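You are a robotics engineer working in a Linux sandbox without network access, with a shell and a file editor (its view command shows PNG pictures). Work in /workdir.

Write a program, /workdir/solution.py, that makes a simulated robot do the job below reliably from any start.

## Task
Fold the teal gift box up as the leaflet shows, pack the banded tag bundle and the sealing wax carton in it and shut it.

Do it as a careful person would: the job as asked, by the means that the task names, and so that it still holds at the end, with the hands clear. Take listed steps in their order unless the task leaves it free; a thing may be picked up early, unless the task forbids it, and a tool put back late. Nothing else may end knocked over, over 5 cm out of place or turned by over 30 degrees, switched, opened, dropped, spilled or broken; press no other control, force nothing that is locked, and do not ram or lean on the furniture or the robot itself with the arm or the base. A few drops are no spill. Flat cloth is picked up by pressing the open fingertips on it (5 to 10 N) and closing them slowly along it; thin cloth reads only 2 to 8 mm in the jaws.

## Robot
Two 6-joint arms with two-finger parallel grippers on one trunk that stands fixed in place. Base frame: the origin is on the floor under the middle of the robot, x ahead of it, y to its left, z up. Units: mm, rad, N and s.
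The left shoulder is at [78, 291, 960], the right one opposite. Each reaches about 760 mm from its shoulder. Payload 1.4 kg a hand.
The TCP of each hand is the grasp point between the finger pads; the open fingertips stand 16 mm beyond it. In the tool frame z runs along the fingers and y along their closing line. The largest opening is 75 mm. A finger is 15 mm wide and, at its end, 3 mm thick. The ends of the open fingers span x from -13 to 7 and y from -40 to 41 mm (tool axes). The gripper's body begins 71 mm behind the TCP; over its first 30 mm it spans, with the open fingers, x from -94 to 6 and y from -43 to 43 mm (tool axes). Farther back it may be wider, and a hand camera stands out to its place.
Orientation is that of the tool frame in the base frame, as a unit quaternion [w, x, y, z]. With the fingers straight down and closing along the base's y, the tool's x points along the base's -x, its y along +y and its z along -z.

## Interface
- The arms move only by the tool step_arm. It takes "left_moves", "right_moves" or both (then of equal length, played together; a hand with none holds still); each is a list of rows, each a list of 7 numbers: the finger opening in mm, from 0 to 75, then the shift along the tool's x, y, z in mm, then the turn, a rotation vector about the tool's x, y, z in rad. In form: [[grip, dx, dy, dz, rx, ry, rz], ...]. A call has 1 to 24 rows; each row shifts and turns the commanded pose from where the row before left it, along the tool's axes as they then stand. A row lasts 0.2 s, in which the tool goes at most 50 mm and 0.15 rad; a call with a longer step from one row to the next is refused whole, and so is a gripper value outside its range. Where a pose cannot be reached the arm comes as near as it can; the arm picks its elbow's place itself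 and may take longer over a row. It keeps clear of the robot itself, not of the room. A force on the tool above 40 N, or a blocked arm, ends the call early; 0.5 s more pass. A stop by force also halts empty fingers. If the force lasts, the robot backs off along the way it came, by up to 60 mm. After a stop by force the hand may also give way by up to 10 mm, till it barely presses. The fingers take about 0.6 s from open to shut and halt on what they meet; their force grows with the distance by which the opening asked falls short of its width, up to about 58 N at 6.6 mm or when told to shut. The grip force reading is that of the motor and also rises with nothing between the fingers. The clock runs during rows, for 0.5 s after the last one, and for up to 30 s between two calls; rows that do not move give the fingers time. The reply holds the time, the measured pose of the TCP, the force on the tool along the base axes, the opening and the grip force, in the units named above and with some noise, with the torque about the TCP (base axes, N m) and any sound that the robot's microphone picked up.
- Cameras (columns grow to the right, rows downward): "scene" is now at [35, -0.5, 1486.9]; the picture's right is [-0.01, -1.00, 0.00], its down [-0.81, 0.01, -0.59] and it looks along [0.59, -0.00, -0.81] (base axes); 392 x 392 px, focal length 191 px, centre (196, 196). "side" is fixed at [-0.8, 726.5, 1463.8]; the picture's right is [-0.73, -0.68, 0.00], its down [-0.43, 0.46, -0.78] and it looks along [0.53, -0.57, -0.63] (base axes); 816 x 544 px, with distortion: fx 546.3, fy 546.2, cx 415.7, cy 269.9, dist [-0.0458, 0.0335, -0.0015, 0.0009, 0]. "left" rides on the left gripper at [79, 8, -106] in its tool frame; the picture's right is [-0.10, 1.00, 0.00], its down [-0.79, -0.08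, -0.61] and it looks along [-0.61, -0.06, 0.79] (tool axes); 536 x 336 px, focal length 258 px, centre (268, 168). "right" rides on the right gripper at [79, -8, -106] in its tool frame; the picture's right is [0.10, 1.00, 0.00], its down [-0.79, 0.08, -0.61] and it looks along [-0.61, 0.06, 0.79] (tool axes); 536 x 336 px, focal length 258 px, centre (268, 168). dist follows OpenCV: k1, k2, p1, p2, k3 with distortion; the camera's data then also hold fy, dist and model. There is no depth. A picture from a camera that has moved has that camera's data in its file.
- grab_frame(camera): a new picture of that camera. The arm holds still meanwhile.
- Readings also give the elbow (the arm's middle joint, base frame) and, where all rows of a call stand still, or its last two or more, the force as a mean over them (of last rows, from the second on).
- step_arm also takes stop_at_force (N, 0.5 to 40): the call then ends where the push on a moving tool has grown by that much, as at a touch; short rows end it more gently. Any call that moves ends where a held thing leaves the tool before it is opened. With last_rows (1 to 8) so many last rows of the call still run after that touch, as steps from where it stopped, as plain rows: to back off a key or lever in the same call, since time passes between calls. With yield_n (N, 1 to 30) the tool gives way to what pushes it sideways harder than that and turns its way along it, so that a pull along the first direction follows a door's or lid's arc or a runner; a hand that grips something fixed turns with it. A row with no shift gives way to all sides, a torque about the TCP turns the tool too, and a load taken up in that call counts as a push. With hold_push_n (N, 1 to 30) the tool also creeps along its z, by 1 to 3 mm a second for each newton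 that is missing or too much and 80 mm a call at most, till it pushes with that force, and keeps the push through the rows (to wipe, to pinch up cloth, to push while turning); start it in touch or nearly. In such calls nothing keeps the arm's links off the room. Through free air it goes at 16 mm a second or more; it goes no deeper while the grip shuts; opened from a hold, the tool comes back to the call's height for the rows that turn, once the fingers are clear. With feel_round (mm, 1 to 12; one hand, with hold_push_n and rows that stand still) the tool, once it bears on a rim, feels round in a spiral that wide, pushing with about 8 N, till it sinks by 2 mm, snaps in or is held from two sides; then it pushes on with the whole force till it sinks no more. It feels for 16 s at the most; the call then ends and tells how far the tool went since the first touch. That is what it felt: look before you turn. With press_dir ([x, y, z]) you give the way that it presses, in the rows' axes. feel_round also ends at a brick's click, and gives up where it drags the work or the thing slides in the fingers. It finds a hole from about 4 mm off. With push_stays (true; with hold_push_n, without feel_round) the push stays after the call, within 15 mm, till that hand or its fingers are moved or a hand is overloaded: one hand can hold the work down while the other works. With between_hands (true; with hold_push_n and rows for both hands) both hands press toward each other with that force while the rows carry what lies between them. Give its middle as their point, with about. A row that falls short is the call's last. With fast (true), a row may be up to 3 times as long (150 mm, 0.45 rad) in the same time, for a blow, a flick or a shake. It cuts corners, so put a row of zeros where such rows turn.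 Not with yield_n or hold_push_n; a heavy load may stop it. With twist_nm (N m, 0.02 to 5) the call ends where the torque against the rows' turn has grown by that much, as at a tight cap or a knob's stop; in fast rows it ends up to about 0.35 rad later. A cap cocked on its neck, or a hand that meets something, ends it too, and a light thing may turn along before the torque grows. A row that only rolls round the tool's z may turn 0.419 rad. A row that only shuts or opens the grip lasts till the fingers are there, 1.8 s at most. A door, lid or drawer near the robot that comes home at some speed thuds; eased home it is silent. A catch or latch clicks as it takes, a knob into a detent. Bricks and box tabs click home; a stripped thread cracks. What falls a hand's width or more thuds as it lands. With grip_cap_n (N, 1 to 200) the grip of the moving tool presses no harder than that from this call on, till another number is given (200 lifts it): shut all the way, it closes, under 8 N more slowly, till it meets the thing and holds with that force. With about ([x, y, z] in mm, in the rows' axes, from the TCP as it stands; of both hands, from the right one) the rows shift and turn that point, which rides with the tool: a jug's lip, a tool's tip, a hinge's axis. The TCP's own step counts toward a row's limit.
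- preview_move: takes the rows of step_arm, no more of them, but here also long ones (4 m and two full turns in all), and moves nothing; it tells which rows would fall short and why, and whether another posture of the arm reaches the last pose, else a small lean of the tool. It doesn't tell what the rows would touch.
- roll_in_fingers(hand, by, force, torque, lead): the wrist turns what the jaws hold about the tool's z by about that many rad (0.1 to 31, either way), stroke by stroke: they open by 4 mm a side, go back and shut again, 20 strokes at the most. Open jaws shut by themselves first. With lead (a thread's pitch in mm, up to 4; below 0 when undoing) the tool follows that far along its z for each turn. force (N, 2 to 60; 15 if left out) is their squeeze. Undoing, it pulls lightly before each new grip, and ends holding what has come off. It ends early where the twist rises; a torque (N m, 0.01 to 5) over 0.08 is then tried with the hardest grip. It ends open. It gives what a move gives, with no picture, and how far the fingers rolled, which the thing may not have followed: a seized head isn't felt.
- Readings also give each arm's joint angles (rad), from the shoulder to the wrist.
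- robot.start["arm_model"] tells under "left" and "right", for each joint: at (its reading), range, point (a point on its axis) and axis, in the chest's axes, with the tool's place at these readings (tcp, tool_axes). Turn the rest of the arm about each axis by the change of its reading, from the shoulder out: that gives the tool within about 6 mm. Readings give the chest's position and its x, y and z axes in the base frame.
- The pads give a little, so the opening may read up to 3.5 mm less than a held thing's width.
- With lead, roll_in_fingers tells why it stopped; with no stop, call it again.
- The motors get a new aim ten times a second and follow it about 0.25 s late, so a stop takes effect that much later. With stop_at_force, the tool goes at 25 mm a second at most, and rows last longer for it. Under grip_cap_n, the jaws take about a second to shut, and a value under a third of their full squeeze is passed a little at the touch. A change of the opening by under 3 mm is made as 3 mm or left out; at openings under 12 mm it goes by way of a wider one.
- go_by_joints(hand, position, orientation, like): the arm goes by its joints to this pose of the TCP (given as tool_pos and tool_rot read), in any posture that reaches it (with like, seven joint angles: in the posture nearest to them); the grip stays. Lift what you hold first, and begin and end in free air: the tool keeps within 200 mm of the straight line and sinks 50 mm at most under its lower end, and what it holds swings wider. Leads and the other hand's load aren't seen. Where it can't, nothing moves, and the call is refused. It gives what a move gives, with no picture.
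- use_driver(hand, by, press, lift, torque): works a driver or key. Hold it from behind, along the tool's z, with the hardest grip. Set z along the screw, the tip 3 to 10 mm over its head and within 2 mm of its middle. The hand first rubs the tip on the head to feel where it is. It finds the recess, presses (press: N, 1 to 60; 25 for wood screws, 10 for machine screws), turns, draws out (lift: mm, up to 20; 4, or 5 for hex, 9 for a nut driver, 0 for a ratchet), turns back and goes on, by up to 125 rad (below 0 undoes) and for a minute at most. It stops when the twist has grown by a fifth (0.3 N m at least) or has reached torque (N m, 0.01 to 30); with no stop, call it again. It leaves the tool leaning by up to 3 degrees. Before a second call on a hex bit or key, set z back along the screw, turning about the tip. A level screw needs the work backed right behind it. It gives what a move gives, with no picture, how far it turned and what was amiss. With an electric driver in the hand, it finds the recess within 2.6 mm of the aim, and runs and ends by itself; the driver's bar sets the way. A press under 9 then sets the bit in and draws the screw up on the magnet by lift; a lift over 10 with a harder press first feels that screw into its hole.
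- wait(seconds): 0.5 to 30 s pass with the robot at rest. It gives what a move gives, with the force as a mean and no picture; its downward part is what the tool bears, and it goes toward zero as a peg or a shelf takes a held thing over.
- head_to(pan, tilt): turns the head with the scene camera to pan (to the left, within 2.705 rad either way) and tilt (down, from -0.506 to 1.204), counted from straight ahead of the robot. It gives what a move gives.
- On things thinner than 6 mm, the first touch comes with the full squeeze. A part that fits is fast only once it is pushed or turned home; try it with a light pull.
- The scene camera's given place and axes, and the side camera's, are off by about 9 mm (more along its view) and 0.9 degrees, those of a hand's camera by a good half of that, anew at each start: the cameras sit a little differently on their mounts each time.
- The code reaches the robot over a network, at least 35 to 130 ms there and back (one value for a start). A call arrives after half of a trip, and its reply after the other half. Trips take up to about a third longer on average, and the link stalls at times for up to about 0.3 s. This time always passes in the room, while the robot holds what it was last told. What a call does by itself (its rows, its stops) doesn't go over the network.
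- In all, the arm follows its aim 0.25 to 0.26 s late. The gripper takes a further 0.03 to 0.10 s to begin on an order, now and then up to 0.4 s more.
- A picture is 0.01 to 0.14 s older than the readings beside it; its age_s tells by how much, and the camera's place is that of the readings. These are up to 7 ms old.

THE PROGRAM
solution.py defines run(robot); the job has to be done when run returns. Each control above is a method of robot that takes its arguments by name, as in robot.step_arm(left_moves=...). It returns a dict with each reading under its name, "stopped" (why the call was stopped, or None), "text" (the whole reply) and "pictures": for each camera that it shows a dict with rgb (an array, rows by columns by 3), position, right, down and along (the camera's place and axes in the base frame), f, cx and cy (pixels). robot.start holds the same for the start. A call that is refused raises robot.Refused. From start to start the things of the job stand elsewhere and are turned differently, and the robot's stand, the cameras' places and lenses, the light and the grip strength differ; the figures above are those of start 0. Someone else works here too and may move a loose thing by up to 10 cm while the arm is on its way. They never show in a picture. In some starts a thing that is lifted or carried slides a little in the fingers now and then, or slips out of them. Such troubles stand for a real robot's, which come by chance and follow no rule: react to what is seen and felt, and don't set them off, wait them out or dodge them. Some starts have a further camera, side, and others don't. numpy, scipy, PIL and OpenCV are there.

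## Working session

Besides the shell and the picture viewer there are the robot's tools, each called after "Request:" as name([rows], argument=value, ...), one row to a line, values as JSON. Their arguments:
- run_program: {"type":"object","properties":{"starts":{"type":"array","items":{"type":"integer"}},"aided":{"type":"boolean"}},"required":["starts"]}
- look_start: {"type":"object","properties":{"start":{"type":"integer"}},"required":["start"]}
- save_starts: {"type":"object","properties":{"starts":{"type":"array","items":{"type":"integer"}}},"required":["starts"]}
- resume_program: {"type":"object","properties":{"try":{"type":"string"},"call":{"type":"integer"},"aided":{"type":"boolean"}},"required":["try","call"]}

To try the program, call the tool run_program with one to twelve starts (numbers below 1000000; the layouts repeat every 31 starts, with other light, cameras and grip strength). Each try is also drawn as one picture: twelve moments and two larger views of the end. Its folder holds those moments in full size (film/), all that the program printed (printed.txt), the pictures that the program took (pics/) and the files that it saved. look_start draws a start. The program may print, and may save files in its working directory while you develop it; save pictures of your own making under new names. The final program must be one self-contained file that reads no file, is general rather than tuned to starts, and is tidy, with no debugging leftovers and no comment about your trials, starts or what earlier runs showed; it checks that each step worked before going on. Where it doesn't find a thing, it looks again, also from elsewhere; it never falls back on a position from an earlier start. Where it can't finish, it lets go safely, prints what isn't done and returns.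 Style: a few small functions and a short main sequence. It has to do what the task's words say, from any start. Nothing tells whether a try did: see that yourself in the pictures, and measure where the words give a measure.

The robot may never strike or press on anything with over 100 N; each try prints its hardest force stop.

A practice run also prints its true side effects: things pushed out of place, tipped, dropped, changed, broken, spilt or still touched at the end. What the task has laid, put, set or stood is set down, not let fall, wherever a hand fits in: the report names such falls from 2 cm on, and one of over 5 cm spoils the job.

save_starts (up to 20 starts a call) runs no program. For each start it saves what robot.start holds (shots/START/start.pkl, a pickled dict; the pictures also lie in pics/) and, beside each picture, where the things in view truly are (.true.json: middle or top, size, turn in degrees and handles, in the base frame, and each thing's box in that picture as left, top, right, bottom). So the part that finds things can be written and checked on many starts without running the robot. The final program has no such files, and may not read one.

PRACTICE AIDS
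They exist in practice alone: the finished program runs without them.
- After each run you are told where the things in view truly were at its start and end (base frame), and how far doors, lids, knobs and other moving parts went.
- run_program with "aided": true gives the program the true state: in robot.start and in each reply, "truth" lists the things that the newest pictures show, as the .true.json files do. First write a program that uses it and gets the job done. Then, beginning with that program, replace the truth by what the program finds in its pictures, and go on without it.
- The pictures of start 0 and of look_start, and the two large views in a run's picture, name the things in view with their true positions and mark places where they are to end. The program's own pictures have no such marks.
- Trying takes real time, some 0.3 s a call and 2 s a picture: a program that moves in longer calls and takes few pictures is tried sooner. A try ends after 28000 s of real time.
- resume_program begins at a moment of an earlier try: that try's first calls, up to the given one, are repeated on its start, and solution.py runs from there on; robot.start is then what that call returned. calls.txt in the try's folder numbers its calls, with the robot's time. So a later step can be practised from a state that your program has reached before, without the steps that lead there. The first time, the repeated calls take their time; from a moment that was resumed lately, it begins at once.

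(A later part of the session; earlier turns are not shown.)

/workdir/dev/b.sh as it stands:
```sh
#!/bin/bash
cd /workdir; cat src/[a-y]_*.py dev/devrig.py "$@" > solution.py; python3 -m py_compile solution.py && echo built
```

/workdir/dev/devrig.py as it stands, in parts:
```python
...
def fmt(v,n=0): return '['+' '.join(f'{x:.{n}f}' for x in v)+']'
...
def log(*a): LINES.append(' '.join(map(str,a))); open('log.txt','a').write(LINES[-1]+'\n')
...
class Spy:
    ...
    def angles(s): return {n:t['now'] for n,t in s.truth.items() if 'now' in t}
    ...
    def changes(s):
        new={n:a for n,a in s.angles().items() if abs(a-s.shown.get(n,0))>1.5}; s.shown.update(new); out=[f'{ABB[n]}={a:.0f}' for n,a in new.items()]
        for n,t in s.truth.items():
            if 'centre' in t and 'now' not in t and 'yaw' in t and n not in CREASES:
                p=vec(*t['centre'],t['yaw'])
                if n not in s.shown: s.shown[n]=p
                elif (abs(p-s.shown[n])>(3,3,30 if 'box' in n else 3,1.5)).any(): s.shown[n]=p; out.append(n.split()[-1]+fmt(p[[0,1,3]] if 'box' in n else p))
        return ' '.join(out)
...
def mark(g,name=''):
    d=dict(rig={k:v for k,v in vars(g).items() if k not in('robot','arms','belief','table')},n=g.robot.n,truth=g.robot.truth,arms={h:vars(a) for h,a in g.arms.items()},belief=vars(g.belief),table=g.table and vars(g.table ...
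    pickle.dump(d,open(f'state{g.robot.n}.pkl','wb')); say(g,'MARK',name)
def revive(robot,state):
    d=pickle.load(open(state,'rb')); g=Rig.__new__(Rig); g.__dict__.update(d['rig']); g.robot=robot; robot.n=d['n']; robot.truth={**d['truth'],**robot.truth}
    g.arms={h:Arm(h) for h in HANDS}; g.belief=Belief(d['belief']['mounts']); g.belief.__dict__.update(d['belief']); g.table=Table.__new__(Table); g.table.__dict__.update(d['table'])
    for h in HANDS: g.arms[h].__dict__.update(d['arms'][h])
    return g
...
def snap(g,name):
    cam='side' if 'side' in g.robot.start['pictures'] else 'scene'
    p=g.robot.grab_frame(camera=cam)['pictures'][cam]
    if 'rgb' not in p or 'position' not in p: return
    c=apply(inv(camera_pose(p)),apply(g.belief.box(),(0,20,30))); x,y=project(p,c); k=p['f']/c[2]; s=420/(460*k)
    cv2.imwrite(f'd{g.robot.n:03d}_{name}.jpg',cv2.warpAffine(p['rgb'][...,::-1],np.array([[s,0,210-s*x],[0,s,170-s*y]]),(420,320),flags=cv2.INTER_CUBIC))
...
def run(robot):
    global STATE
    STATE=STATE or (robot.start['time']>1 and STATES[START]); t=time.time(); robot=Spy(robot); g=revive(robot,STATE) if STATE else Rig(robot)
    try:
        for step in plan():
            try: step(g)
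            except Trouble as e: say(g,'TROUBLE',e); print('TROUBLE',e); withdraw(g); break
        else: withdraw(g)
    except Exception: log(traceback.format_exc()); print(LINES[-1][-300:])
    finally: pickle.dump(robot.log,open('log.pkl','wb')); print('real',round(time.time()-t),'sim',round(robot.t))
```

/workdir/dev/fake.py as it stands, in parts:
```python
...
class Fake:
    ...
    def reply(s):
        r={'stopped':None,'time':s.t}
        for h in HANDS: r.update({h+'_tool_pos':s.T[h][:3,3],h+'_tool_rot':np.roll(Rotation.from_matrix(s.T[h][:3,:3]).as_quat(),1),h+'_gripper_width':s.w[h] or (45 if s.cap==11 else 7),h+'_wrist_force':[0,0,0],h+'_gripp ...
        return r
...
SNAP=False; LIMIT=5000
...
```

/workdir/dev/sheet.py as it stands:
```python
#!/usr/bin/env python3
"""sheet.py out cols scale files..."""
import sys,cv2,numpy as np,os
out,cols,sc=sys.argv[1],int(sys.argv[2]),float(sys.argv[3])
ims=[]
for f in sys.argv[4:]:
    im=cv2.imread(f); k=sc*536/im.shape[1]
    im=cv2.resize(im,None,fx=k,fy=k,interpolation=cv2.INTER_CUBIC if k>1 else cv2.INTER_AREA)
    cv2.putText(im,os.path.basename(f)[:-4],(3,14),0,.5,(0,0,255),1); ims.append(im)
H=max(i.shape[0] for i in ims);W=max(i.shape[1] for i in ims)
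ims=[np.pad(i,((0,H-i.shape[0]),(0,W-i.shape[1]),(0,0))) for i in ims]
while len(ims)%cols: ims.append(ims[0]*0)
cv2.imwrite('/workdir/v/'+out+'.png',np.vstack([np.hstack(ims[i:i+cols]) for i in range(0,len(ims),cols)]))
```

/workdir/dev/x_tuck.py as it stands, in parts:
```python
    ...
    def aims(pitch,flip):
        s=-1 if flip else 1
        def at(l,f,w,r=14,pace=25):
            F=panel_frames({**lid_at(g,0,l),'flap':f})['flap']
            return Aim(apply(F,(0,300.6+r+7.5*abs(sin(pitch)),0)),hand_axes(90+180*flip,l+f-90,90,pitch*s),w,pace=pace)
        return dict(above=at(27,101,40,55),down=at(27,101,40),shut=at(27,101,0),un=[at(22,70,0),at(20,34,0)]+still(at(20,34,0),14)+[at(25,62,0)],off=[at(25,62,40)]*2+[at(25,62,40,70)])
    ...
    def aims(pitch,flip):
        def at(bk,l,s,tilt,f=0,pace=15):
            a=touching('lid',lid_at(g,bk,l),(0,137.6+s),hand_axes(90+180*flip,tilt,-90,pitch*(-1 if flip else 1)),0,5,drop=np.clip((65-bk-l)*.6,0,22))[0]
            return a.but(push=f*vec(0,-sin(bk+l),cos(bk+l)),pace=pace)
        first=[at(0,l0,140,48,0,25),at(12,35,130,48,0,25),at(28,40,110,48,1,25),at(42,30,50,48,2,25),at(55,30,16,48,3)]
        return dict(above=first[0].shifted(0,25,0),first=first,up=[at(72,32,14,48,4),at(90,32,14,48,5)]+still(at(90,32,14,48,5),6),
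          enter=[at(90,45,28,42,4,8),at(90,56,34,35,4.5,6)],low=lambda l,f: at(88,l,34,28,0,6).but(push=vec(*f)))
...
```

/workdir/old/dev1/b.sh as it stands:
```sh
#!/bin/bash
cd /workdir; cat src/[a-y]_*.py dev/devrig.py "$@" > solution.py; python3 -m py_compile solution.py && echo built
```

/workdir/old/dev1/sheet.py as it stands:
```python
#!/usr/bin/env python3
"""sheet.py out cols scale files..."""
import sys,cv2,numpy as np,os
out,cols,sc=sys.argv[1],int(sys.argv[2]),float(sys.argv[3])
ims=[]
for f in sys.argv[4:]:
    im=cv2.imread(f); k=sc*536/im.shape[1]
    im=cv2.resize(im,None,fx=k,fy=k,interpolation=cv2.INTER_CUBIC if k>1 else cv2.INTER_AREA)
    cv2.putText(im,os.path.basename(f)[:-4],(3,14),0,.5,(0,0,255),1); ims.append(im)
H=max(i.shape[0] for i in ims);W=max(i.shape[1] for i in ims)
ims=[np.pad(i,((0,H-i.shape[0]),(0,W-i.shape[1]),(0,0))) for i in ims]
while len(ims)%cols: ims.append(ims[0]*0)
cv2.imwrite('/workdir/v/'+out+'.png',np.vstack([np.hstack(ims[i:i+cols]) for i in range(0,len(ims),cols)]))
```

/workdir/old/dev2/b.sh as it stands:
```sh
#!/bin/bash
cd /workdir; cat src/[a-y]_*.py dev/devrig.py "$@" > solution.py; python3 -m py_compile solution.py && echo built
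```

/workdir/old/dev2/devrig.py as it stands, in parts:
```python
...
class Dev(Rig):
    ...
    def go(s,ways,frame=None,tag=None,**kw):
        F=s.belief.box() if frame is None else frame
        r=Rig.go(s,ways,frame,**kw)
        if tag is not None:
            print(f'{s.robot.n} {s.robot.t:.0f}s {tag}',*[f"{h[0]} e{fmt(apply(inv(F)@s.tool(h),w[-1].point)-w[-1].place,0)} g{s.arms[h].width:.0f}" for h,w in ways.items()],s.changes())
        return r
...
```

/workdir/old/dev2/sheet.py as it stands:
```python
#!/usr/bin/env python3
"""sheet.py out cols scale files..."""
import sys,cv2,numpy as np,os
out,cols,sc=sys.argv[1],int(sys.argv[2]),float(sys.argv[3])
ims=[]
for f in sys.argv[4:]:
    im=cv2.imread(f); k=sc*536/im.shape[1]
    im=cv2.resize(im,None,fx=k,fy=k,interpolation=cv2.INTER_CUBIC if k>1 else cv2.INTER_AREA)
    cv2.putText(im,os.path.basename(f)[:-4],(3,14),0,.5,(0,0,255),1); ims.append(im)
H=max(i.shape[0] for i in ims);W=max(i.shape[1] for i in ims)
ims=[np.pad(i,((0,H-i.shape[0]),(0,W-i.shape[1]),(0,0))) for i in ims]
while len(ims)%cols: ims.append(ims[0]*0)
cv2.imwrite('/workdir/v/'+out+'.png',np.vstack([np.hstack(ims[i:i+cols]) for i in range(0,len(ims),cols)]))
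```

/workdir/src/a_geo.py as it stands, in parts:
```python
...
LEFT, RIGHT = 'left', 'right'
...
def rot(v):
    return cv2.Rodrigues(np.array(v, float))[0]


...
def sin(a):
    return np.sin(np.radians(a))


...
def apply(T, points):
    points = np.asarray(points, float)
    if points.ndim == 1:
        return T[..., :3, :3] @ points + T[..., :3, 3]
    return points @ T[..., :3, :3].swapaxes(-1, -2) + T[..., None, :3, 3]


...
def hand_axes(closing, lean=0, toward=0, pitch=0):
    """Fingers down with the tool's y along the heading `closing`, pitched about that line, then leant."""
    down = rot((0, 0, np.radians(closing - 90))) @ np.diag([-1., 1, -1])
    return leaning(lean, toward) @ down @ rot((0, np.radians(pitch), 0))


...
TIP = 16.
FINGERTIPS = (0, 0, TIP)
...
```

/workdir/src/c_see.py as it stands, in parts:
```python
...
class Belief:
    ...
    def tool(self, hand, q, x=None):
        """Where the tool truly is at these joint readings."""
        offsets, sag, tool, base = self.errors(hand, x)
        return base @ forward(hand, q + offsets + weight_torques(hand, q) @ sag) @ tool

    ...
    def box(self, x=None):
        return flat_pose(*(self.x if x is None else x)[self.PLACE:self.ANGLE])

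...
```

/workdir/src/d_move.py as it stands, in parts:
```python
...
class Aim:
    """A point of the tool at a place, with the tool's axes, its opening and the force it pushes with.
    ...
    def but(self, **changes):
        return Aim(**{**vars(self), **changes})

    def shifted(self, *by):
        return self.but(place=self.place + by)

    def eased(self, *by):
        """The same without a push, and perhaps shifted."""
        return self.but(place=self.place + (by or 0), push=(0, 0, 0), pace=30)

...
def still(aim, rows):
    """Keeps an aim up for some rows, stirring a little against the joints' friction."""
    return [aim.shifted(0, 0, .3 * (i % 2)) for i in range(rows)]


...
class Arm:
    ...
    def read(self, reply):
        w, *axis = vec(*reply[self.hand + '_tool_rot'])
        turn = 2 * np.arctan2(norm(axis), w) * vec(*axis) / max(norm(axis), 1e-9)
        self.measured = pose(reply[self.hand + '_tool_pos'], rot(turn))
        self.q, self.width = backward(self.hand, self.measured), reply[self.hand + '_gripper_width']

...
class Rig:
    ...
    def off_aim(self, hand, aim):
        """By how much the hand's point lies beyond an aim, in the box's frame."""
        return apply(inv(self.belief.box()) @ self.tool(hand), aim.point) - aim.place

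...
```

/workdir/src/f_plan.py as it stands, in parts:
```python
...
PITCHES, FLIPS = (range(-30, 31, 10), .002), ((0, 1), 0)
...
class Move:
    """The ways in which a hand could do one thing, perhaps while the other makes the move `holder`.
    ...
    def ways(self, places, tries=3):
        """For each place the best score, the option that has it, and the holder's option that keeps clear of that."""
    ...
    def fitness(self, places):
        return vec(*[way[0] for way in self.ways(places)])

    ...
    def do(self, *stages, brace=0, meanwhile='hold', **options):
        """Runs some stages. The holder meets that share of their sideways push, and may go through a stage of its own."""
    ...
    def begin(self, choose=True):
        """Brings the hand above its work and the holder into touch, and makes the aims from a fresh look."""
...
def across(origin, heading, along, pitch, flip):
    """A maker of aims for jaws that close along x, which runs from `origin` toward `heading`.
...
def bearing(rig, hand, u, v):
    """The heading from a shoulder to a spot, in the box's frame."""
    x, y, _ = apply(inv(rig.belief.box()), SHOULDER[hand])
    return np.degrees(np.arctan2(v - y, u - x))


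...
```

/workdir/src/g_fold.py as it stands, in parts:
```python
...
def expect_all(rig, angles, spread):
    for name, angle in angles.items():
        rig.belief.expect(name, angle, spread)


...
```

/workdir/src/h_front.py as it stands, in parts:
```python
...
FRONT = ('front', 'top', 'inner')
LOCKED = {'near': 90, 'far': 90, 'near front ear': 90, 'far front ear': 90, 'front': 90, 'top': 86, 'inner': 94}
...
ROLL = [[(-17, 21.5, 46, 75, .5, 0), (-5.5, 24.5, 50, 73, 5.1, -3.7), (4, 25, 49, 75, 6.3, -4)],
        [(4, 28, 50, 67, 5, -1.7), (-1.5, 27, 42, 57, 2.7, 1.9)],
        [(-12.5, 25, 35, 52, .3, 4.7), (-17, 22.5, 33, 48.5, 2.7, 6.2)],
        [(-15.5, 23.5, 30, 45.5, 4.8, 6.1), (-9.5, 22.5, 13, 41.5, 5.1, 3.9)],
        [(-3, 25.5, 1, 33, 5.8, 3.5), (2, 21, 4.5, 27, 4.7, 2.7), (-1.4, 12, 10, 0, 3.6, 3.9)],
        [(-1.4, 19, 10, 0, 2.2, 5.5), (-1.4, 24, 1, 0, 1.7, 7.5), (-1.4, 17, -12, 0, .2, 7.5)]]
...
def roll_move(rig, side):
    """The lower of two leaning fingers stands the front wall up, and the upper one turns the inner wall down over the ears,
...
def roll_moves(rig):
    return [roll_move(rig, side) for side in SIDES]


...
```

```bash
cd /workdir; cat > dev/x5.py <<'E'
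LIMIT=2000; SNAP=False
class Done(Exception): pass
def here(g):
    T=inv(g.belief.box())@g.tool(RIGHT); p=apply(T,FINGERTIPS); return p[1]+86.6,p[2],np.degrees(np.arctan2(T[1,2],np.hypot(T[0,2],T[2,2]))),p[0]
def ang(g,name):
    t=g.robot.angles(); log(g.robot.n,f"{g.robot.t:.0f}s {name:16} t{t['top']:.1f} i{t['inner']:.1f} f{t['front']:.1f} n{t['near']:.0f} r{t['far']:.0f} w{g.arms[RIGHT].width:.1f}/{g.reply['right_gripper_force']:.0f}",fmt(here(g)),'F',fmt(g.reply['right_wrist_force']),'top' in g.robot.fresh or 'STALE')
def roll_to(rig,side=1):
    move, trim = roll_move(rig, side), np.zeros(3)
    move.begin()
    move.do('above', 'near', grip_cap_n=32)
    for leg in range(len(ROLL)):
        end = move.aims[leg][-1]
        move.aims[leg] = [aim.shifted(*trim) for aim in move.aims[leg]]
        move.do(leg, brace=.7, grip_cap_n=32 if leg < len(ROLL) - 1 else 200)
        width = rig.arms[RIGHT].width
        off = rig.off_aim(RIGHT, end.but(point=(0, np.copysign(width / 2, end.point[1]), TIP))) * (0, 1, 1)
        trim -= .62 * np.clip(off, -15, 15)
        if leg>2: ang(rig,f'leg{leg}'); rig.xp=dict(option=move.option,hold=move.holder.option,trim=trim.copy()); mark(rig,f'leg{leg}')
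def pin(g,name,cap,*steps,width=9,grip=0,x=None):
    """steps: (dz or None, tilt, down, rows)"""
    at=across((0,-86.6),90,**g.xp['option']); x0,z0,_,_=here(g); z0-=7.5*abs(sin(g.xp['option']['pitch'])); way=[]
    for z,tilt,down,rows in steps:
        a=at(x0 if x is None else x,z0 if z is None else z,tilt,width,0,(0,-down),15,grip); way+=[a]+still(a,rows)
    g.go({RIGHT:way},grip_cap_n=cap); ang(g,name)
E
cat > dev/p5.py <<'E'
STATE='/workdir/runs/061_start17/state277.pkl'
def exp(g):
    pin(g,'loose',8,(None,-6,0,4))
    pin(g,'up',8,(32,0,0,3))
    pin(g,'slide14/12',14,(None,0,12,4))
    pin(g,'slide14/22',14,(None,0,22,4))
    pin(g,'up',8,(30,8,0,3))
    pin(g,'grip',200,(None,8,3,4))
    pin(g,'tilt',200,(None,-15,12,3))
    pin(g,'up',8,(32,0,0,3))
    pin(g,'wig25',25,(None,8,18,1),(None,-8,18,1),(None,8,18,1),(None,-8,18,1))
    pin(g,'loose',8,(None,0,0,3))
def plan(): return [roll_to,exp]
E
sed -i 's/        else: withdraw(g)$/        else: STATE or withdraw(g)/' dev/devrig.py; bash dev/b.sh dev/x5.py dev/p5.py; cat dev/fake.py | head -60
```

```text
built
"""A kinematic stand-in for the robot: checks that a script runs and stays in reach."""
import sys,pickle,os,json,glob
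K=int(sys.argv[1]); os.makedirs(f'/tmp/fake_start{K}',exist_ok=True); os.chdir(f'/tmp/fake_start{K}'); open('log.txt','w')
src=open('/workdir/solution.py').read(); exec(compile(src,'/workdir/solution.py','exec'))
from scipy.spatial.transform import Rotation
TV,PLACE0,THINGS=pickle.load(open('/workdir/v/tables.pkl','rb'))[K%31]
class Fake:
    class Refused(Exception): pass
    def __init__(s,start):
        s.start=dict(pickle.load(open(f'/workdir/shots/{start}/start.pkl','rb')))
        s.T={h:pose(s.start[h+'_tool_pos'],Rotation.from_quat(np.roll(s.start[h+'_tool_rot'],-1)).as_matrix()) for h in HANDS}; s.w={h:75 for h in HANDS}; s.t=0; s.cap=200; s.item=0
    def reply(s):
        r={'stopped':None,'time':s.t}
        for h in HANDS: r.update({h+'_tool_pos':s.T[h][:3,3],h+'_tool_rot':np.roll(Rotation.from_matrix(s.T[h][:3,:3]).as_quat(),1),h+'_gripper_width':s.w[h] or (45 if s.cap==11 else 7),h+'_wrist_force':[0,0,0],h+'_gripper_force':0})
        return r
    def step_arm(s,**kw):
        s.cap=kw.get('grip_cap_n',s.cap); json.dumps(kw)
        for h in HANDS:
            assert len(kw.get(h+'_moves',[]))<=24
            for row in kw.get(h+'_moves',[]):
                k=3 if kw.get('fast') else 1
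                assert norm(row[1:4])<=50*k and norm(row[4:])<=.15*k and 0<=row[0]<=75,row
                s.T[h]=s.T[h]@nudge(vec(*row[1:])); s.w[h]=row[0]
        s.t+=.6+.2*max(len(kw.get(h+'_moves',[])) for h in HANDS)
        G=gap(*[arm_balls(h,backward(h,s.T[h]),s.w[h]) for h in HANDS])
        if G<40: log('   GAP',round(G))
        return s.reply()
    def wait(s,seconds): s.t+=seconds; return s.reply()
    def head_to(s,**k): return s.reply()
    def grab_frame(s,camera): return {'pictures':s.start['pictures']}
SNAP=False; LIMIT=5000
Rig.look=lambda s,c,p=None: True
Rig.picture=lambda s,c: None
Rig.touched=lambda *a: None
Rig.off_aim=lambda *a: np.zeros(3)
def find_box(rig,*a): rig.belief.assume(60,PLACE0,(1,1,1)); rig.heard='click'; return True
Table.__init__=lambda s,*a: s.__dict__.update(TV)
Rig.outer_share=lambda *a: .2
def spot_items(rig,p,items,packed):
    for i in items:
        if i.place is None: i.place=vec(*THINGS[i.name]['centre'][:2],THINGS[i.name]['yaw'])
    return True
Item.locate=lambda s,rig,p,m,*a: (1,vec(*m))
@wrap(globals(),'draw_nearer')
def _(old,g,item): old(g,item); d=SHOULDER[RIGHT][:2]-item.place[:2]; item.place[:2]+=60*d/norm(d); log('DRAWN')
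@wrap(globals(),'click_move')
def _(old,g,*a): g.heard='click, click'; return old(g,*a)
@wrap(globals(),'shift_box')
def _(old,g,m,goal): old(g,m,goal); g.belief.place[:]=goal
@wrap(Belief,'expect')
def _(old,b,n,a,s): old(b,n,{('front',42):50,('lid',78):90,('back',85):88}.get((n,a),a+3*(a>80 and n.endswith(' ear'))),s)
f=Fake(K%31)
if STATE:
    d=pickle.load(open(STATE,'rb')); f.T={h:d['arms'][h]['command'] for h in HANDS}
run(f)
```

```bash
cd /workdir; sed -i "s/f.T={h:d\['arms'\]\[h\]\['command'\] for h in HANDS}/f.T={h:d['arms'][h]['command'] for h in HANDS}/" dev/fake.py; python3 dev/fake.py 17; cat /tmp/fake_start17/log.txt | cut -c1-150 | tail -30
```

```text
real 1 sim 52
  > roll_move r al0 pi-30 fl0 s0.05 c0.06 pair0.03
  > pinch_move l si1 al40 pi-30 fl0 ti0 s0.06 c0.06 pair0.00
283 11s   l above+down e[0 0 0] g40/0   near=82 nfe=78 nbe=88 front=43 top=28 inner=35 far=77 ffe=78 fbe=88
284 13s   l grip e[0 0 0] g7/0   
285 14s   l hold e[0 0 0] g7/0   
286 16s   r above+near e[0 0 0] g75/0   
   GAP 34
287 18s   r 0 e[0 0 0] g75/0  h[0 0 0] 
288 20s   r 1 e[0 0 0] g57/0  h[0 0 0] 
289 22s   r 2 e[0 0 0] g48/0  h[0 0 0] 
290 24s   r 3 e[0 0 0] g42/0  h[0 0 0] 
290 24s leg3             t28.4 i35.0 f43.3 n82 r77 w41.5/0 [37 21 16 -18] F [0 0 0] STALE
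290 24s MARK leg3 
291 26s   r 4 e[0 0 0] g7/0  h[0 0 0] 
291 26s leg4             t28.4 i35.0 f43.3 n82 r77 w7.0/0 [13 8 12 -16] F [0 0 0] STALE
291 26s MARK leg4 
292 28s   r 5 e[0 0 0] g7/0  h[0 0 0] 
292 28s leg5             t28.4 i35.0 f43.3 n82 r77 w7.0/0 [-7 -13 -11 -27] F [0 0 0] STALE
292 28s MARK leg5 
293 30s loose            t28.4 i35.0 f43.3 n82 r77 w7.0/0 [-11 -15 -5 -2] F [0 0 0] STALE
294 32s up               t28.4 i35.0 f43.3 n82 r77 w7.0/0 [-14 38 0 -2] F [0 0 0] STALE
295 34s slide14/12       t28.4 i35.0 f43.3 n82 r77 w7.0/0 [-36 -10 -3 -51] F [0 0 0] STALE
296 36s slide14/22       t28.4 i35.0 f43.3 n82 r77 w7.0/0 [-62 -69 -3 -67] F [0 0 0] STALE
297 38s up               t28.4 i35.0 f43.3 n82 r77 w7.0/0 [-66 36 7 -3] F [0 0 0] STALE
298 40s grip             t28.4 i35.0 f43.3 n82 r77 w7.0/0 [-74 25 6 -15] F [0 0 0] STALE
299 43s tilt             t28.4 i35.0 f43.3 n82 r77 w7.0/0 [-80 -24 -13 -45] F [0 0 0] STALE
300 45s up               t28.4 i35.0 f43.3 n82 r77 w7.0/0 [-82 39 0 -1] F [0 0 0] STALE
301 50s wig25            t28.4 i35.0 f43.3 n82 r77 w7.0/0 [-95 -22 -9 -63] F [0 0 0] STALE
302 52s loose            t28.4 i35.0 f43.3 n82 r77 w7.0/0 [-99 -27 0 -4] F [0 0 0] STALE
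```

```bash
cd /workdir; cat > /tmp/ff.py <<'E'
import os; os.environ['OMP_NUM_THREADS']='1'; os.chdir('/tmp')
import glob
exec(''.join(open(f).read() for f in sorted(glob.glob('/workdir/src/[a-y]_*.py')))+open('/workdir/dev/devrig.py').read())
class R: truth={}
g=revive(R(),'/workdir/runs/061_start17/state277.pkl'); expect_all(g,LOCKED,1)
def top_press(rig):
    def build(along, roll, lean, toward):
        aim = Aim((along, -83.3, 56), hand_axes(roll, lean, heading+toward), 0, push=(0, 0, -22))
        return dict(above=[aim.eased(0, 0, 28)], down=[aim.eased()], hold=[aim], free=[aim.eased(0,0,28)])
    heading=bearing(rig,LEFT,0,-83)
    return Move(rig, LEFT, build, FRONT, along=((-80,-55,55,80),0), roll=((-30,0,30,150,180,210),0), lean=((5,20,35,48),.0006), toward=((-60,-30,0,30),0))
def pinch(rig,alongs):
    def build(**o):
        at=across((0,-83.3),90,**o); a=at(0,22,0,9)
        return dict(above=[a],hold=[a])
    return Move(rig,RIGHT,build,FRONT,holder=top_press(rig),along=(alongs,0),pitch=(range(-40,41,10),.001),flip=FLIPS)
P=np.array([(x,y,a) for a in (-36,-18,0,18,36) for x in (320,360,400,440,480) for y in (40,80,120,160,200)],float)
for alongs in ((0,),(-50,-25,0,25,50)):
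    m=pinch(g,alongs); W=m.ways(P,12); print(alongs)
    s=np.array([w[0] for w in W]).reshape(5,5,5)
    for i in range(5): print('  |  '.join(' '.join(f'{100*v:4.0f}' for v in s[k,i]) for k in range(5)))
    for j in np.argsort(-s.ravel())[:6]: print(P[j],round(W[j][0],2),m.options[W[j][1]],m.holder.options[W[j][2]])
s=np.max([m.fitness(P) for m in roll_moves(g)],0).reshape(5,5,5); s2=np.min([m.fitness(P) for m in roll_moves(g)],0).reshape(5,5,5)
for S_ in (s,s2):
  print('roll')
  for i in range(5): print('  |  '.join(' '.join(f'{100*v:4.0f}' for v in S_[k,i]) for k in range(5)))
E
(python3 /tmp/ff.py > /tmp/ff.out 2>&1 &) ; sleep 45; cat /tmp/ff.out
```

```text
(0,)
 -16  -16  -15  -15  -16  |   -16  -15  -13  -13  -13  |   -21  -20  -19  -19  -17  |   -10  -10  -10  -10  -10  |    -3   -4   -4   -4   -6
 -15  -13  -13  -12  -16  |   -12  -13  -12  -12  -13  |   -14   -9   -8   -8   -8  |    -5  -12   -7   -7   -7  |    -4   -7   -6   -7   -7
 -14  -15  -14  -15  -24  |   -15  -15  -13  -12   -8  |   -13  -13  -14  -13   -8  |   -13  -12  -12  -14  -12  |   -10  -14  -15  -12   -9
  -9  -10  -10  -18  -86  |    -9  -12  -13  -19  -17  |   -12  -12  -12  -16  -16  |   -14  -14  -17  -17  -21  |    -4  -12  -16  -15  -16
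  -9   -9  -14  -84  -81  |   -12  -12  -15  -19  -27  |   -13  -14  -15  -18  -28  |   -15  -15  -18  -18  -21  |    -4  -16  -17  -21  -21
[320.  40.  36.] -0.03 {'along': 0, 'pitch': -40, 'flip': 0} {'along': 80, 'roll': 30, 'lean': 20, 'toward': -60}
[440.  40.  36.] -0.04 {'along': 0, 'pitch': -40, 'flip': 0} {'along': 80, 'roll': 30, 'lean': 35, 'toward': -60}
[320.  80.  36.] -0.04 {'along': 0, 'pitch': -40, 'flip': 0} {'along': 80, 'roll': 30, 'lean': 20, 'toward': -60}
[360.  40.  36.] -0.04 {'along': 0, 'pitch': -40, 'flip': 0} {'along': 80, 'roll': 30, 'lean': 20, 'toward': -60}
[320. 120.  36.] -0.04 {'along': 0, 'pitch': -40, 'flip': 0} {'along': 80, 'roll': 30, 'lean': 20, 'toward': -60}
[320. 160.  36.] -0.04 {'along': 0, 'pitch': -40, 'flip': 0} {'along': 80, 'roll': 30, 'lean': 20, 'toward': -60}
(-50, -25, 0, 25, 50)
 -16  -15  -14  -15  -16  |   -16  -15  -13  -13  -13  |   -18  -18  -16  -17  -17  |   -14  -14  -13  -13  -10  |    -3   -4   -4   -2    3
 -15  -15  -15  -15  -16  |   -14  -14  -14  -13  -13  |   -14  -12  -12  -10   -8  |    -5  -12   -7   -5   -1  |    -4   -7   -4    3    5
 -16  -15  -15  -15  -24  |   -15  -15  -13  -14   -8  |   -13  -13  -14  -13   -1  |   -13  -12  -12   -3    3  |   -10  -12   -5    5    5
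  -9  -12  -12  -17  -87  |    -9  -12  -13  -17   -8  |   -12  -12  -12  -12   -4  |   -14  -14  -17  -15  -10  |    -0   -3   -3    1    1
 -10   -9  -14  -84  -82  |   -12  -12  -15  -19  -19  |   -13  -14  -15  -18  -23  |   -15  -15  -16  -18  -21  |     4   -5   -5  -14  -10
[360. 200.  36.] 0.05 {'along': 50, 'pitch': -40, 'flip': 0} {'along': 80, 'roll': 0, 'lean': 5, 'toward': -60}
[400. 200.  36.] 0.05 {'along': 50, 'pitch': -40, 'flip': 0} {'along': 80, 'roll': 0, 'lean': 5, 'toward': -60}
[400. 160.  36.] 0.05 {'along': 50, 'pitch': -40, 'flip': 0} {'along': 80, 'roll': 0, 'lean': 5, 'toward': -30}
[480.  40.  36.] 0.04 {'along': 50, 'pitch': -40, 'flip': 0} {'along': 55, 'roll': 30, 'lean': 48, 'toward': -60}
[400. 200.  18.] 0.03 {'along': 50, 'pitch': -40, 'flip': 0} {'along': 80, 'roll': 0, 'lean': 5, 'toward': -60}
[320. 200.  36.] 0.03 {'along': 50, 'pitch': -30, 'flip': 0} {'along': 80, 'roll': 30, 'lean': 5, 'toward': -60}
roll
 -72  -67  -61  -55  -51  |   -38  -17  -13  -11  -12  |   -12  -12  -11  -15  -14  |    -7   -7   -7   -6   -5  |    -5   -5   -6   -3    4
  -3   -1    2    1  -74  |   -15  -14   -1   -1  -15  |   -11  -10  -11   -7   -4  |    -6   -6   -9   -3    0  |     1    1    0   -0    3
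   5   -2   -3  -76  -73  |     9    8    8   -3  -28  |     3    4    4   -1   -1  |    -2    1   -1    2    1  |     6    6    6    5    3
   5   -4  -25  -72  -71  |     9    8   -7   -8  -68  |     9    8    1   -1   -3  |     8    6    4    2    0  |     5    5    5    5    0
   2  -20  -69  -70  -69  |     8   -3  -16  -32  -67  |     6    0   -2   -4  -37  |    -1    4    4    1    0  |     3    3    2    2    1
roll
 -84  -76  -69  -66  -53  |  -118 -111 -104  -98 -104  |  -151 -144 -138 -132 -133  |  -159 -153 -146 -139 -135  |  -138 -132 -126 -120 -124
 -24  -21  -20  -20  -75  |   -32  -26  -21  -26  -36  |   -70  -64  -58  -54  -60  |   -79  -73  -66  -68  -64  |   -69  -58  -52  -59  -59
 -81  -16  -12  -90  -84  |   -14  -14   -6  -11  -43  |   -10  -11   -8   -2  -14  |    -5   -9   -3   -6  -10  |   -22  -19  -18  -18  -21
 -89  -86  -35 -101  -93  |   -92  -46  -10  -21  -78  |   -10   -9    0   -9  -15  |    -8   -3   -0   -5   -9  |    -9   -9   -9   -9   -8
 -95  -95 -118 -114 -102  |   -94  -89  -82  -80 -100  |   -11   -8   -6  -12  -51  |    -3   -2   -5   -8   -9  |   -12  -11  -10   -9   -9
```

Request:
resume_program(try="061_start17", call=277, aided=true)

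```text
start 17: the program ran to its end; ended at 616 s after 27 calls; force stops 1, the hardest at 40 N; side effects: gift box front is still touched; gift box inner is still touched; gift box right side is still touched; picture: runs/062_start17/film.png
truly, at the start (base frame, mm): teal gift box middle [442.0, 141.0, 751.0], turned -17.0 degrees; banded tag bundle middle [632.0, -139.0, 764.0], turned 120.0 degrees; teal gift box inside top [443.0, 143.0, 753.0], turned -17.0 degrees; sealing wax carton middle [543.0, -184.0, 764.0], turned 113.0 degrees; teal gift box left side middle [328.0, 177.0, 751.0], turned to 0.0 degrees (shut 90.0, open 0.0); teal gift box left front ear middle [295.0, 70.0, 751.0], turned to -0.0 degrees (shut 90.0, open 0.0); teal gift box left back ear middle [362.0, 284.0, 751.0], turned to 0.0 degrees (shut 90.0, open 0.0); teal gift box front wall middle [409.0, 34.0, 751.0], turned to -0.0 degrees (shut 90.0, open 0.0); teal gift box wall top middle [400.0, 7.0, 751.0], turned to -0.0 degrees (shut 90.0, open 0.0); teal gift box back wall middle [476.0, 249.0, 751.0], turned to -0.0 degrees (shut 90.0, open 0.0); teal gift box inner wall middle [392.0, -20.0, 751.0], turned to -0.0 degrees (shut 90.0, open 0.0); teal gift box left lid wing middle [405.0, 387.0, 751.0], turned to 0.0 degrees (shut 90.0, open 0.0); teal gift box right side middle [557.0, 106.0, 751.0], turned to 0.0 degrees (shut 90.0, open 0.0); teal gift box right front ear middle [523.0, -2.0, 751.0], turned to -0.0 degrees (shut 90.0, open 0.0); teal gift box lid middle [508.0, 351.0, 751.0], turned to 0.0 degrees (shut 90.0, open 0.0); teal gift box right back ear middle [590.0, 212.0, 751.0], turned to 0.0 degrees (shut 90.0, open 0.0)
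truly, at the end (base frame, mm): teal gift box middle [429.0, 115.0, 752.0], turned 13.0 degrees; banded tag bundle middle [632.0, -139.0, 764.0], turned 120.0 degrees; teal gift box inside top [429.0, 116.0, 753.0], turned 13.0 degrees; sealing wax carton middle [543.0, -184.0, 764.0], turned 113.0 degrees; teal gift box front wall middle [449.0, 30.0, 777.0], turned to 90.1 degrees (shut 90.0, open 0.0); teal gift box inner wall middle [448.0, 36.0, 780.0], turned to 112.0 degrees (shut 90.0, open 0.0); teal gift box wall top middle [449.0, 34.0, 804.0], turned to 68.0 degrees (shut 90.0, open 0.0); teal gift box right back ear middle [475.0, 212.0, 778.0], turned to 88.1 degrees (shut 90.0, open 0.0); teal gift box right side middle [522.0, 136.0, 777.0], turned to 88.2 degrees (shut 90.0, open 0.0); teal gift box left front ear middle [385.0, 18.0, 778.0], turned to 89.7 degrees (shut 90.0, open 0.0); teal gift box right front ear middle [512.0, 49.0, 778.0], turned to 89.7 degrees (shut 90.0, open 0.0); teal gift box back wall middle [404.0, 224.0, 752.0], turned to 0.0 degrees (shut 90.0, open 0.0); teal gift box left side middle [337.0, 93.0, 777.0], turned to 88.3 degrees (shut 90.0, open 0.0); teal gift box left back ear middle [346.0, 181.0, 778.0], turned to 88.4 degrees (shut 90.0, open 0.0); teal gift box right lid wing middle [485.0, 356.0, 752.0], turned to 0.6 degrees (shut 90.0, open 0.0); teal gift box lid middle [379.0, 328.0, 752.0], turned to -0.0 degrees (shut 90.0, open 0.0)
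truly, parts that move: teal gift box left side turns from 90 (shut) to 0 (open) degrees: 0 at the start, 0 to 139.8 on the way, 88.3 at the end; teal gift box left front ear turns from 90 (shut) to 0 (open) degrees: -0 at the start, -10.8 to 142.5 on the way, 89.7 at the end; teal gift box left back ear turns from 90 (shut) to 0 (open) degrees: 0 at the start, -10.8 to 160.2 on the way, 88.4 at the end; teal gift box front wall turns from 90 (shut) to 0 (open) degrees: -0 at the start, -0.1 to 91 on the way, 90.1 at the end; teal gift box wall top turns from 90 (shut) to 0 (open) degrees: -0 at the start, -0 to 70.6 on the way, 68 at the end; teal gift box back wall turns from 90 (shut) to 0 (open) degrees: -0 at the start, -0.8 to 0.9 on the way, 0 at the end; teal gift box inner wall turns from 90 (shut) to 0 (open) degrees: -0 at the start, -0 to 115.9 on the way, 112 at the end; teal gift box left lid wing turns from 90 (shut) to 0 (open) degrees: 0 at the start, 0 to 0 on the way, 0 at the end
real 286 sim 616
```

```bash
cd /workdir; cat runs/062_start17/log.txt | cut -c1-150
```

```text
  > roll_move r al0 pi-30 fl0 s0.05 c0.06 pair0.03
  > pinch_move l si1 al40 pi-30 fl0 ti0 s0.06 c0.06 pair0.00
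282 568s look r 78/91 d[2 -0 1] E[-2 9 1] W top:35/28 inner:26/35 | near=82 nfe=78 nbe=88 front=43 top=28 inner=35 far=77 ffe=78 fbe=88
284 573s   l above+down e[-5 -3 -0] g40/0   
285 575s   l grip e[-7 -0 -6] g2/50   far=88 ffe=85 box[435 106 13]
286 576s   l hold e[-12 4 -11] g2/34   
287 576s look r 47/69 d[1 -2 0] E[6 11 2] W top:38/28 inner:25/35 far:79/88 ffe:79/85 | 
288 580s   r above+near e[1 -2 -0] g75/0   near=79 nfe=81 front=58 top=38 inner=46 ffe=87
289 582s   r 0 e[-2 4 12] g75/1  h[-1 -3 0] near=78 nfe=101 front=90 top=33 inner=43 far=92 ffe=90
290 584s   r 1 e[-2 11 6] g57/0  h[-1 0 -0] nfe=96 front=89 top=31 inner=51 far=89 box[431 110 11]
291 586s   r 2 e[-1 22 10] g48/2  h[-1 -0 -0] near=80 nfe=88 front=83 inner=67
292 588s   r 3 e[-1 32 8] g41/1  h[-1 -2 0] near=84 nfe=93 front=90 top=47 inner=77
292 588s leg3             t47.1 i77.4 f90.3 n84 r89 w40.7/1 [25 32 18 -2] F [-5 -6 3] True
292 588s MARK leg3 
293 591s   r 4 e[-0 38 19] g17/28  h[-2 -1 -0] near=87 nfe=89 top=54 inner=111
293 591s leg4             t54.2 i110.7 f89.2 n87 r89 w16.6/28 [10 27 16 -0] F [0 6 8] True
293 591s MARK leg4 
294 594s   r 5 e[1 31 18] g9/54  h[-5 3 -0] top=67 inner=113 box[429 105 15]
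294 594s leg5             t67.0 i112.9 f90.5 n88 r88 w9.0/54 [2 25 -3 1] F [-7 -5 16] True
294 594s MARK leg5 
295 596s loose            t66.6 i113.2 f90.5 n88 r88 w9.7/10 [6 28 -3 -1] F [-4 -4 0] True
296 597s up               t63.9 i115.5 f90.2 n88 r88 w9.0/7 [5 28 -0 -1] F [4 5 -1] True
297 599s slide14/12       t63.8 i115.9 f90.3 n88 r88 w8.6/15 [4 24 1 -3] F [-1 2 13] True
298 601s slide14/22       t64.3 i115.5 f90.3 n88 r88 w9.0/15 [4 16 0 -4] F [3 4 13] True
299 603s up               t61.2 i114.3 f90.0 n88 r88 w12.6/11 [7 18 7 -2] F [6 6 -5] True
300 604s grip             t65.0 i114.3 f90.0 n88 r88 w10.1/52 [5 15 5 -4] F [2 5 4] True
301 607s tilt             t70.6 i109.5 f90.5 n88 r88 w11.5/54 [13 14 -7 -1] F [-5 -11 14] True
302 609s up               t66.5 i112.9 f90.1 n88 r90 w9.4/4 [12 21 0 1] F [4 5 -0] True
303 614s wig25            t68.2 i111.8 f90.5 n88 r88 w9.7/28 [14 12 -5 -5] F [-1 -4 14] True
304 616s loose            t68.0 i112.0 f90.1 n88 r88 w9.4/4 [13 10 0 -0] F [3 3 -0] True
```

```bash
cd /workdir; cat >> dev/x5.py <<'E'
def qq(g,pitch=-36,w=68,out=8,tilt=-6,rhos=(83,76,90),down=22,z1=26):
    x0,z0,_,u0=here(g); p0=g.xp['option']['pitch']; v=-86.6+x0+4.5
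    def A(rho,z,width,push,p=pitch,grip=None):
        axes=across((0,0),90,0,p,0)(0,0,tilt,0).axes@rot((0,0,-np.radians(rho)))
        return Aim((u0-5,v,z),axes,width,(7,width/2,TIP),push,20,grip)
    def G(name,aims,**k):
        g.go({RIGHT:aims},**k); ang(g,name); snap(g,name); T=inv(g.belief.box())@g.tool(RIGHT); W=g.arms[RIGHT].width
        log('      inner',fmt(apply(T,(7,W/2,TIP))),'outer',fmt(apply(T,(0,-W/2,TIP))),'v',round(v),g.robot.changes())
    P=(0,-out,0)
    G('lean',[A(0,z1,9,P,grip=0)]+still(A(0,z1,9,P,grip=0),1),grip_cap_n=8)
    G('open',[A(0,z1,ww,P) for ww in (15,25,40,55,w,w)],grip_cap_n=200)
    G('half',[A(45,z1,w,P)])
    for rho in rhos:
        a=A(rho,z1,w,P); G(f'turn{rho}',[a,a])
        tip=apply(a.tool(),(0,-w/2,TIP)); b=a.but(point=(0,-w/2,TIP),place=(tip[0],tip[1],55),push=(0,-out,-down),pace=8)
        G(f'press{rho}',[b.but(push=P),b]+still(b,3))
        if 'click' in g.heard: return
        G('up',[b.but(push=P),A(rho,z1,w,P)])
E
cat > dev/p5.py <<'E'
STATE='/workdir/runs/062_start17/state294.pkl'
def plan(): return [qq]
E
bash dev/b.sh dev/x5.py dev/p5.py; python3 dev/fake.py 17; cat /tmp/fake_start17/log.txt | cut -c1-150 | tail -30
```

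```text
built
real 0 sim 23
295 1s lean             t67.0 i112.9 f90.5 n88 r88 w7.0/0 [-55 25 -15 -9] F [0 0 0] STALE
      inner [-15 -139 20] outer [-9 -145 26] v -80 near=88 nfe=90 nbe=88 front=90 top=67 inner=113 far=88 ffe=90 fbe=88
297 3s open             t67.0 i112.9 f90.5 n88 r88 w68.0/0 [-88 29 -15 -9] F [0 0 0] STALE
      inner [-13 -142 16] outer [-11 -207 38] v -80 
299 6s half             t67.0 i112.9 f90.5 n88 r88 w68.0/0 [-70 39 -16 8] F [0 0 0] STALE
      inner [-16 -142 18] outer [28 -177 58] v -80 
301 8s turn83           t67.0 i112.9 f90.5 n88 r88 w68.0/0 [-48 36 -16 13] F [0 0 0] STALE
      inner [-17 -141 19] outer [41 -135 54] v -80 
303 11s press83          t67.0 i112.9 f90.5 n88 r88 w68.0/0 [-30 -32 -10 -30] F [0 0 0] STALE
      inner [-62 -122 -44] outer [2 -117 -19] v -80 
305 12s up               t67.0 i112.9 f90.5 n88 r88 w68.0/0 [-45 49 -15 18] F [0 0 0] STALE
      inner [-12 -138 32] outer [46 -132 68] v -80 
307 13s turn76           t67.0 i112.9 f90.5 n88 r88 w68.0/0 [-51 48 -15 18] F [0 0 0] STALE
      inner [-11 -140 30] outer [45 -143 68] v -80 
309 16s press76          t67.0 i112.9 f90.5 n88 r88 w68.0/0 [-35 -33 -10 -30] F [0 0 0] STALE
      inner [-63 -122 -46] outer [0 -127 -20] v -80 
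311 17s up               t67.0 i112.9 f90.5 n88 r88 w68.0/0 [-51 48 -15 18] F [0 0 0] STALE
      inner [-11 -140 30] outer [45 -143 68] v -80 
313 19s turn90           t67.0 i112.9 f90.5 n88 r88 w68.0/0 [-44 35 -16 12] F [0 0 0] STALE
      inner [-17 -141 19] outer [41 -127 52] v -80 
315 22s press90          t67.0 i112.9 f90.5 n88 r88 w68.0/0 [-26 -32 -11 -30] F [0 0 0] STALE
      inner [-61 -123 -43] outer [2 -110 -20] v -80 
317 23s up               t67.0 i112.9 f90.5 n88 r88 w68.0/0 [-40 48 -15 17] F [0 0 0] STALE
      inner [-12 -137 32] outer [46 -123 66] v -80 
```

Request:
resume_program(try="062_start17", call=294, aided=true)

```text
start 17: the program ran to its end; ended at 617 s after 22 calls; force stops 0; side effects: gift box inner is still touched; gift box right side is still touched; picture: runs/063_start17/film.png
truly, at the start (base frame, mm): teal gift box middle [442.0, 141.0, 751.0], turned -17.0 degrees; banded tag bundle middle [632.0, -139.0, 764.0], turned 120.0 degrees; teal gift box inside top [443.0, 143.0, 753.0], turned -17.0 degrees; sealing wax carton middle [543.0, -184.0, 764.0], turned 113.0 degrees; teal gift box left side middle [328.0, 177.0, 751.0], turned to 0.0 degrees (shut 90.0, open 0.0); teal gift box left front ear middle [295.0, 70.0, 751.0], turned to -0.0 degrees (shut 90.0, open 0.0); teal gift box left back ear middle [362.0, 284.0, 751.0], turned to 0.0 degrees (shut 90.0, open 0.0); teal gift box front wall middle [409.0, 34.0, 751.0], turned to -0.0 degrees (shut 90.0, open 0.0); teal gift box wall top middle [400.0, 7.0, 751.0], turned to -0.0 degrees (shut 90.0, open 0.0); teal gift box back wall middle [476.0, 249.0, 751.0], turned to -0.0 degrees (shut 90.0, open 0.0); teal gift box inner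 wall middle [392.0, -20.0, 751.0], turned to -0.0 degrees (shut 90.0, open 0.0); teal gift box left lid wing middle [405.0, 387.0, 751.0], turned to 0.0 degrees (shut 90.0, open 0.0); teal gift box right side middle [557.0, 106.0, 751.0], turned to 0.0 degrees (shut 90.0, open 0.0); teal gift box right front ear middle [523.0, -2.0, 751.0], turned to -0.0 degrees (shut 90.0, open 0.0); teal gift box lid middle [508.0, 351.0, 751.0], turned to 0.0 degrees (shut 90.0, open 0.0); teal gift box right back ear middle [590.0, 212.0, 751.0], turned to 0.0 degrees (shut 90.0, open 0.0)
truly, at the end (base frame, mm): teal gift box middle [432.0, 96.0, 752.0], turned 16.0 degrees; banded tag bundle middle [632.0, -139.0, 764.0], turned 120.0 degrees; teal gift box inside top [431.0, 97.0, 753.0], turned 16.0 degrees; sealing wax carton middle [543.0, -184.0, 764.0], turned 113.0 degrees; teal gift box wall top middle [455.0, 16.0, 803.0], turned to 80.1 degrees (shut 90.0, open 0.0); teal gift box inner wall middle [454.0, 19.0, 779.0], turned to 100.3 degrees (shut 90.0, open 0.0); teal gift box front wall middle [456.0, 13.0, 778.0], turned to 89.9 degrees (shut 90.0, open 0.0); teal gift box right back ear middle [471.0, 195.0, 778.0], turned to 88.1 degrees (shut 90.0, open 0.0); teal gift box right side middle [522.0, 122.0, 777.0], turned to 88.6 degrees (shut 90.0, open 0.0); teal gift box right front ear middle [518.0, 34.0, 778.0], turned to 89.6 degrees (shut 90.0, open 0.0); teal gift box left front ear middle [392.0, -3.0, 778.0], turned to 89.6 degrees (shut 90.0, open 0.0); teal gift box back wall middle [400.0, 204.0, 752.0], turned to 0.0 degrees (shut 90.0, open 0.0); teal gift box left side middle [341.0, 69.0, 778.0], turned to 88.8 degrees (shut 90.0, open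 0.0); teal gift box left back ear middle [345.0, 158.0, 778.0], turned to 88.3 degrees (shut 90.0, open 0.0); teal gift box right lid wing middle [474.0, 340.0, 752.0], turned to 0.6 degrees (shut 90.0, open 0.0); teal gift box lid middle [370.0, 306.0, 752.0], turned to -0.0 degrees (shut 90.0, open 0.0)
truly, parts that move: teal gift box left side turns from 90 (shut) to 0 (open) degrees: 0 at the start, 0 to 88.8 on the way, 88.8 at the end; teal gift box left front ear turns from 90 (shut) to 0 (open) degrees: -0 at the start, -0 to 100.8 on the way, 89.6 at the end; teal gift box left back ear turns from 90 (shut) to 0 (open) degrees: 0 at the start, 0 to 88.4 on the way, 88.3 at the end; teal gift box front wall turns from 90 (shut) to 0 (open) degrees: -0 at the start, -0 to 90.5 on the way, 89.9 at the end; teal gift box wall top turns from 90 (shut) to 0 (open) degrees: -0 at the start, -0 to 80.1 on the way, 80.1 at the end; teal gift box back wall turns from 90 (shut) to 0 (open) degrees: -0 at the start, -0 to 0.9 on the way, 0 at the end; teal gift box inner wall turns from 90 (shut) to 0 (open) degrees: -0 at the start, -0 to 113.6 on the way, 100.3 at the end; teal gift box left lid wing turns from 90 (shut) to 0 (open) degrees: 0 at the start, 0 to 0 on the way, 0 at the end
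real 174 sim 617
```

```bash
cd /workdir; cat runs/063_start17/log.txt | cut -c1-150; python3 dev/sheet.py a 4 1 runs/063_start17/d*.jpg
```

```text
295 595s lean             t67.0 i112.9 f90.1 n88 r88 w10.4/7 [-1 26 -5 3] F [5 11 0] True
      inner [-3 -83 21] outer [3 -93 26] v -80 near=88 nfe=90 nbe=88 front=90 top=67 inner=113 far=88 ffe=90 fbe=88
297 597s open             t66.2 i113.6 f90.1 n88 r88 w68.8/4 [-35 27 -6 4] F [3 11 -3] True
      inner [-2 -88 19] outer [3 -156 31] v -80 box[431 100 16]
299 599s half             t66.2 i113.6 f90.1 n88 r88 w68.8/2 [-20 39 -6 19] F [-5 2 -1] True
      inner [-5 -89 20] outer [39 -129 56] v -80 
301 602s turn83           t66.2 i113.6 f90.1 n88 r89 w68.0/0 [3 41 -6 24] F [2 10 0] True
      inner [-4 -88 21] outer [52 -86 60] v -80 
303 605s press83          t72.5 i107.7 f90.2 n88 r88 w68.8/4 [3 32 -6 21] F [-4 -2 12] True
      inner [-8 -87 12] outer [48 -86 52] v -80 top=72 inner=108
305 606s up               t72.1 i108.0 f89.9 n88 r89 w68.0/1 [2 37 -7 24] F [-0 9 -5] True
      inner [-4 -89 18] outer [51 -87 58] v -80 
307 608s turn76           t71.9 i108.2 f89.9 n88 r89 w68.0/1 [-2 38 -6 24] F [3 12 -4] True
      inner [-4 -89 18] outer [51 -95 58] v -80 
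309 611s press76          t71.7 i108.4 f89.9 n88 r88 w68.8/5 [-2 31 -6 21] F [-5 -1 14] True
      inner [-8 -88 10] outer [48 -97 50] v -80 
311 612s up               t71.6 i108.5 f89.9 n88 r89 w68.4/2 [-5 37 -6 24] F [-3 6 -4] True
      inner [-4 -91 16] outer [51 -99 57] v -80 box[431 96 16]
313 614s turn90           t70.7 i109.3 f89.9 n88 r90 w68.0/0 [5 37 -6 22] F [-2 5 0] True
      inner [-6 -90 19] outer [50 -80 57] v -80 top=71 inner=109 far=90
   !315 heard: click, click
315 617s press90          t80.1 i100.3 f89.9 n89 r89 w68.8/2 [6 29 -6 18] F [-3 -1 12] True
      inner [-11 -89 10] outer [46 -79 49] v -80 top=80 inner=100 far=89
```

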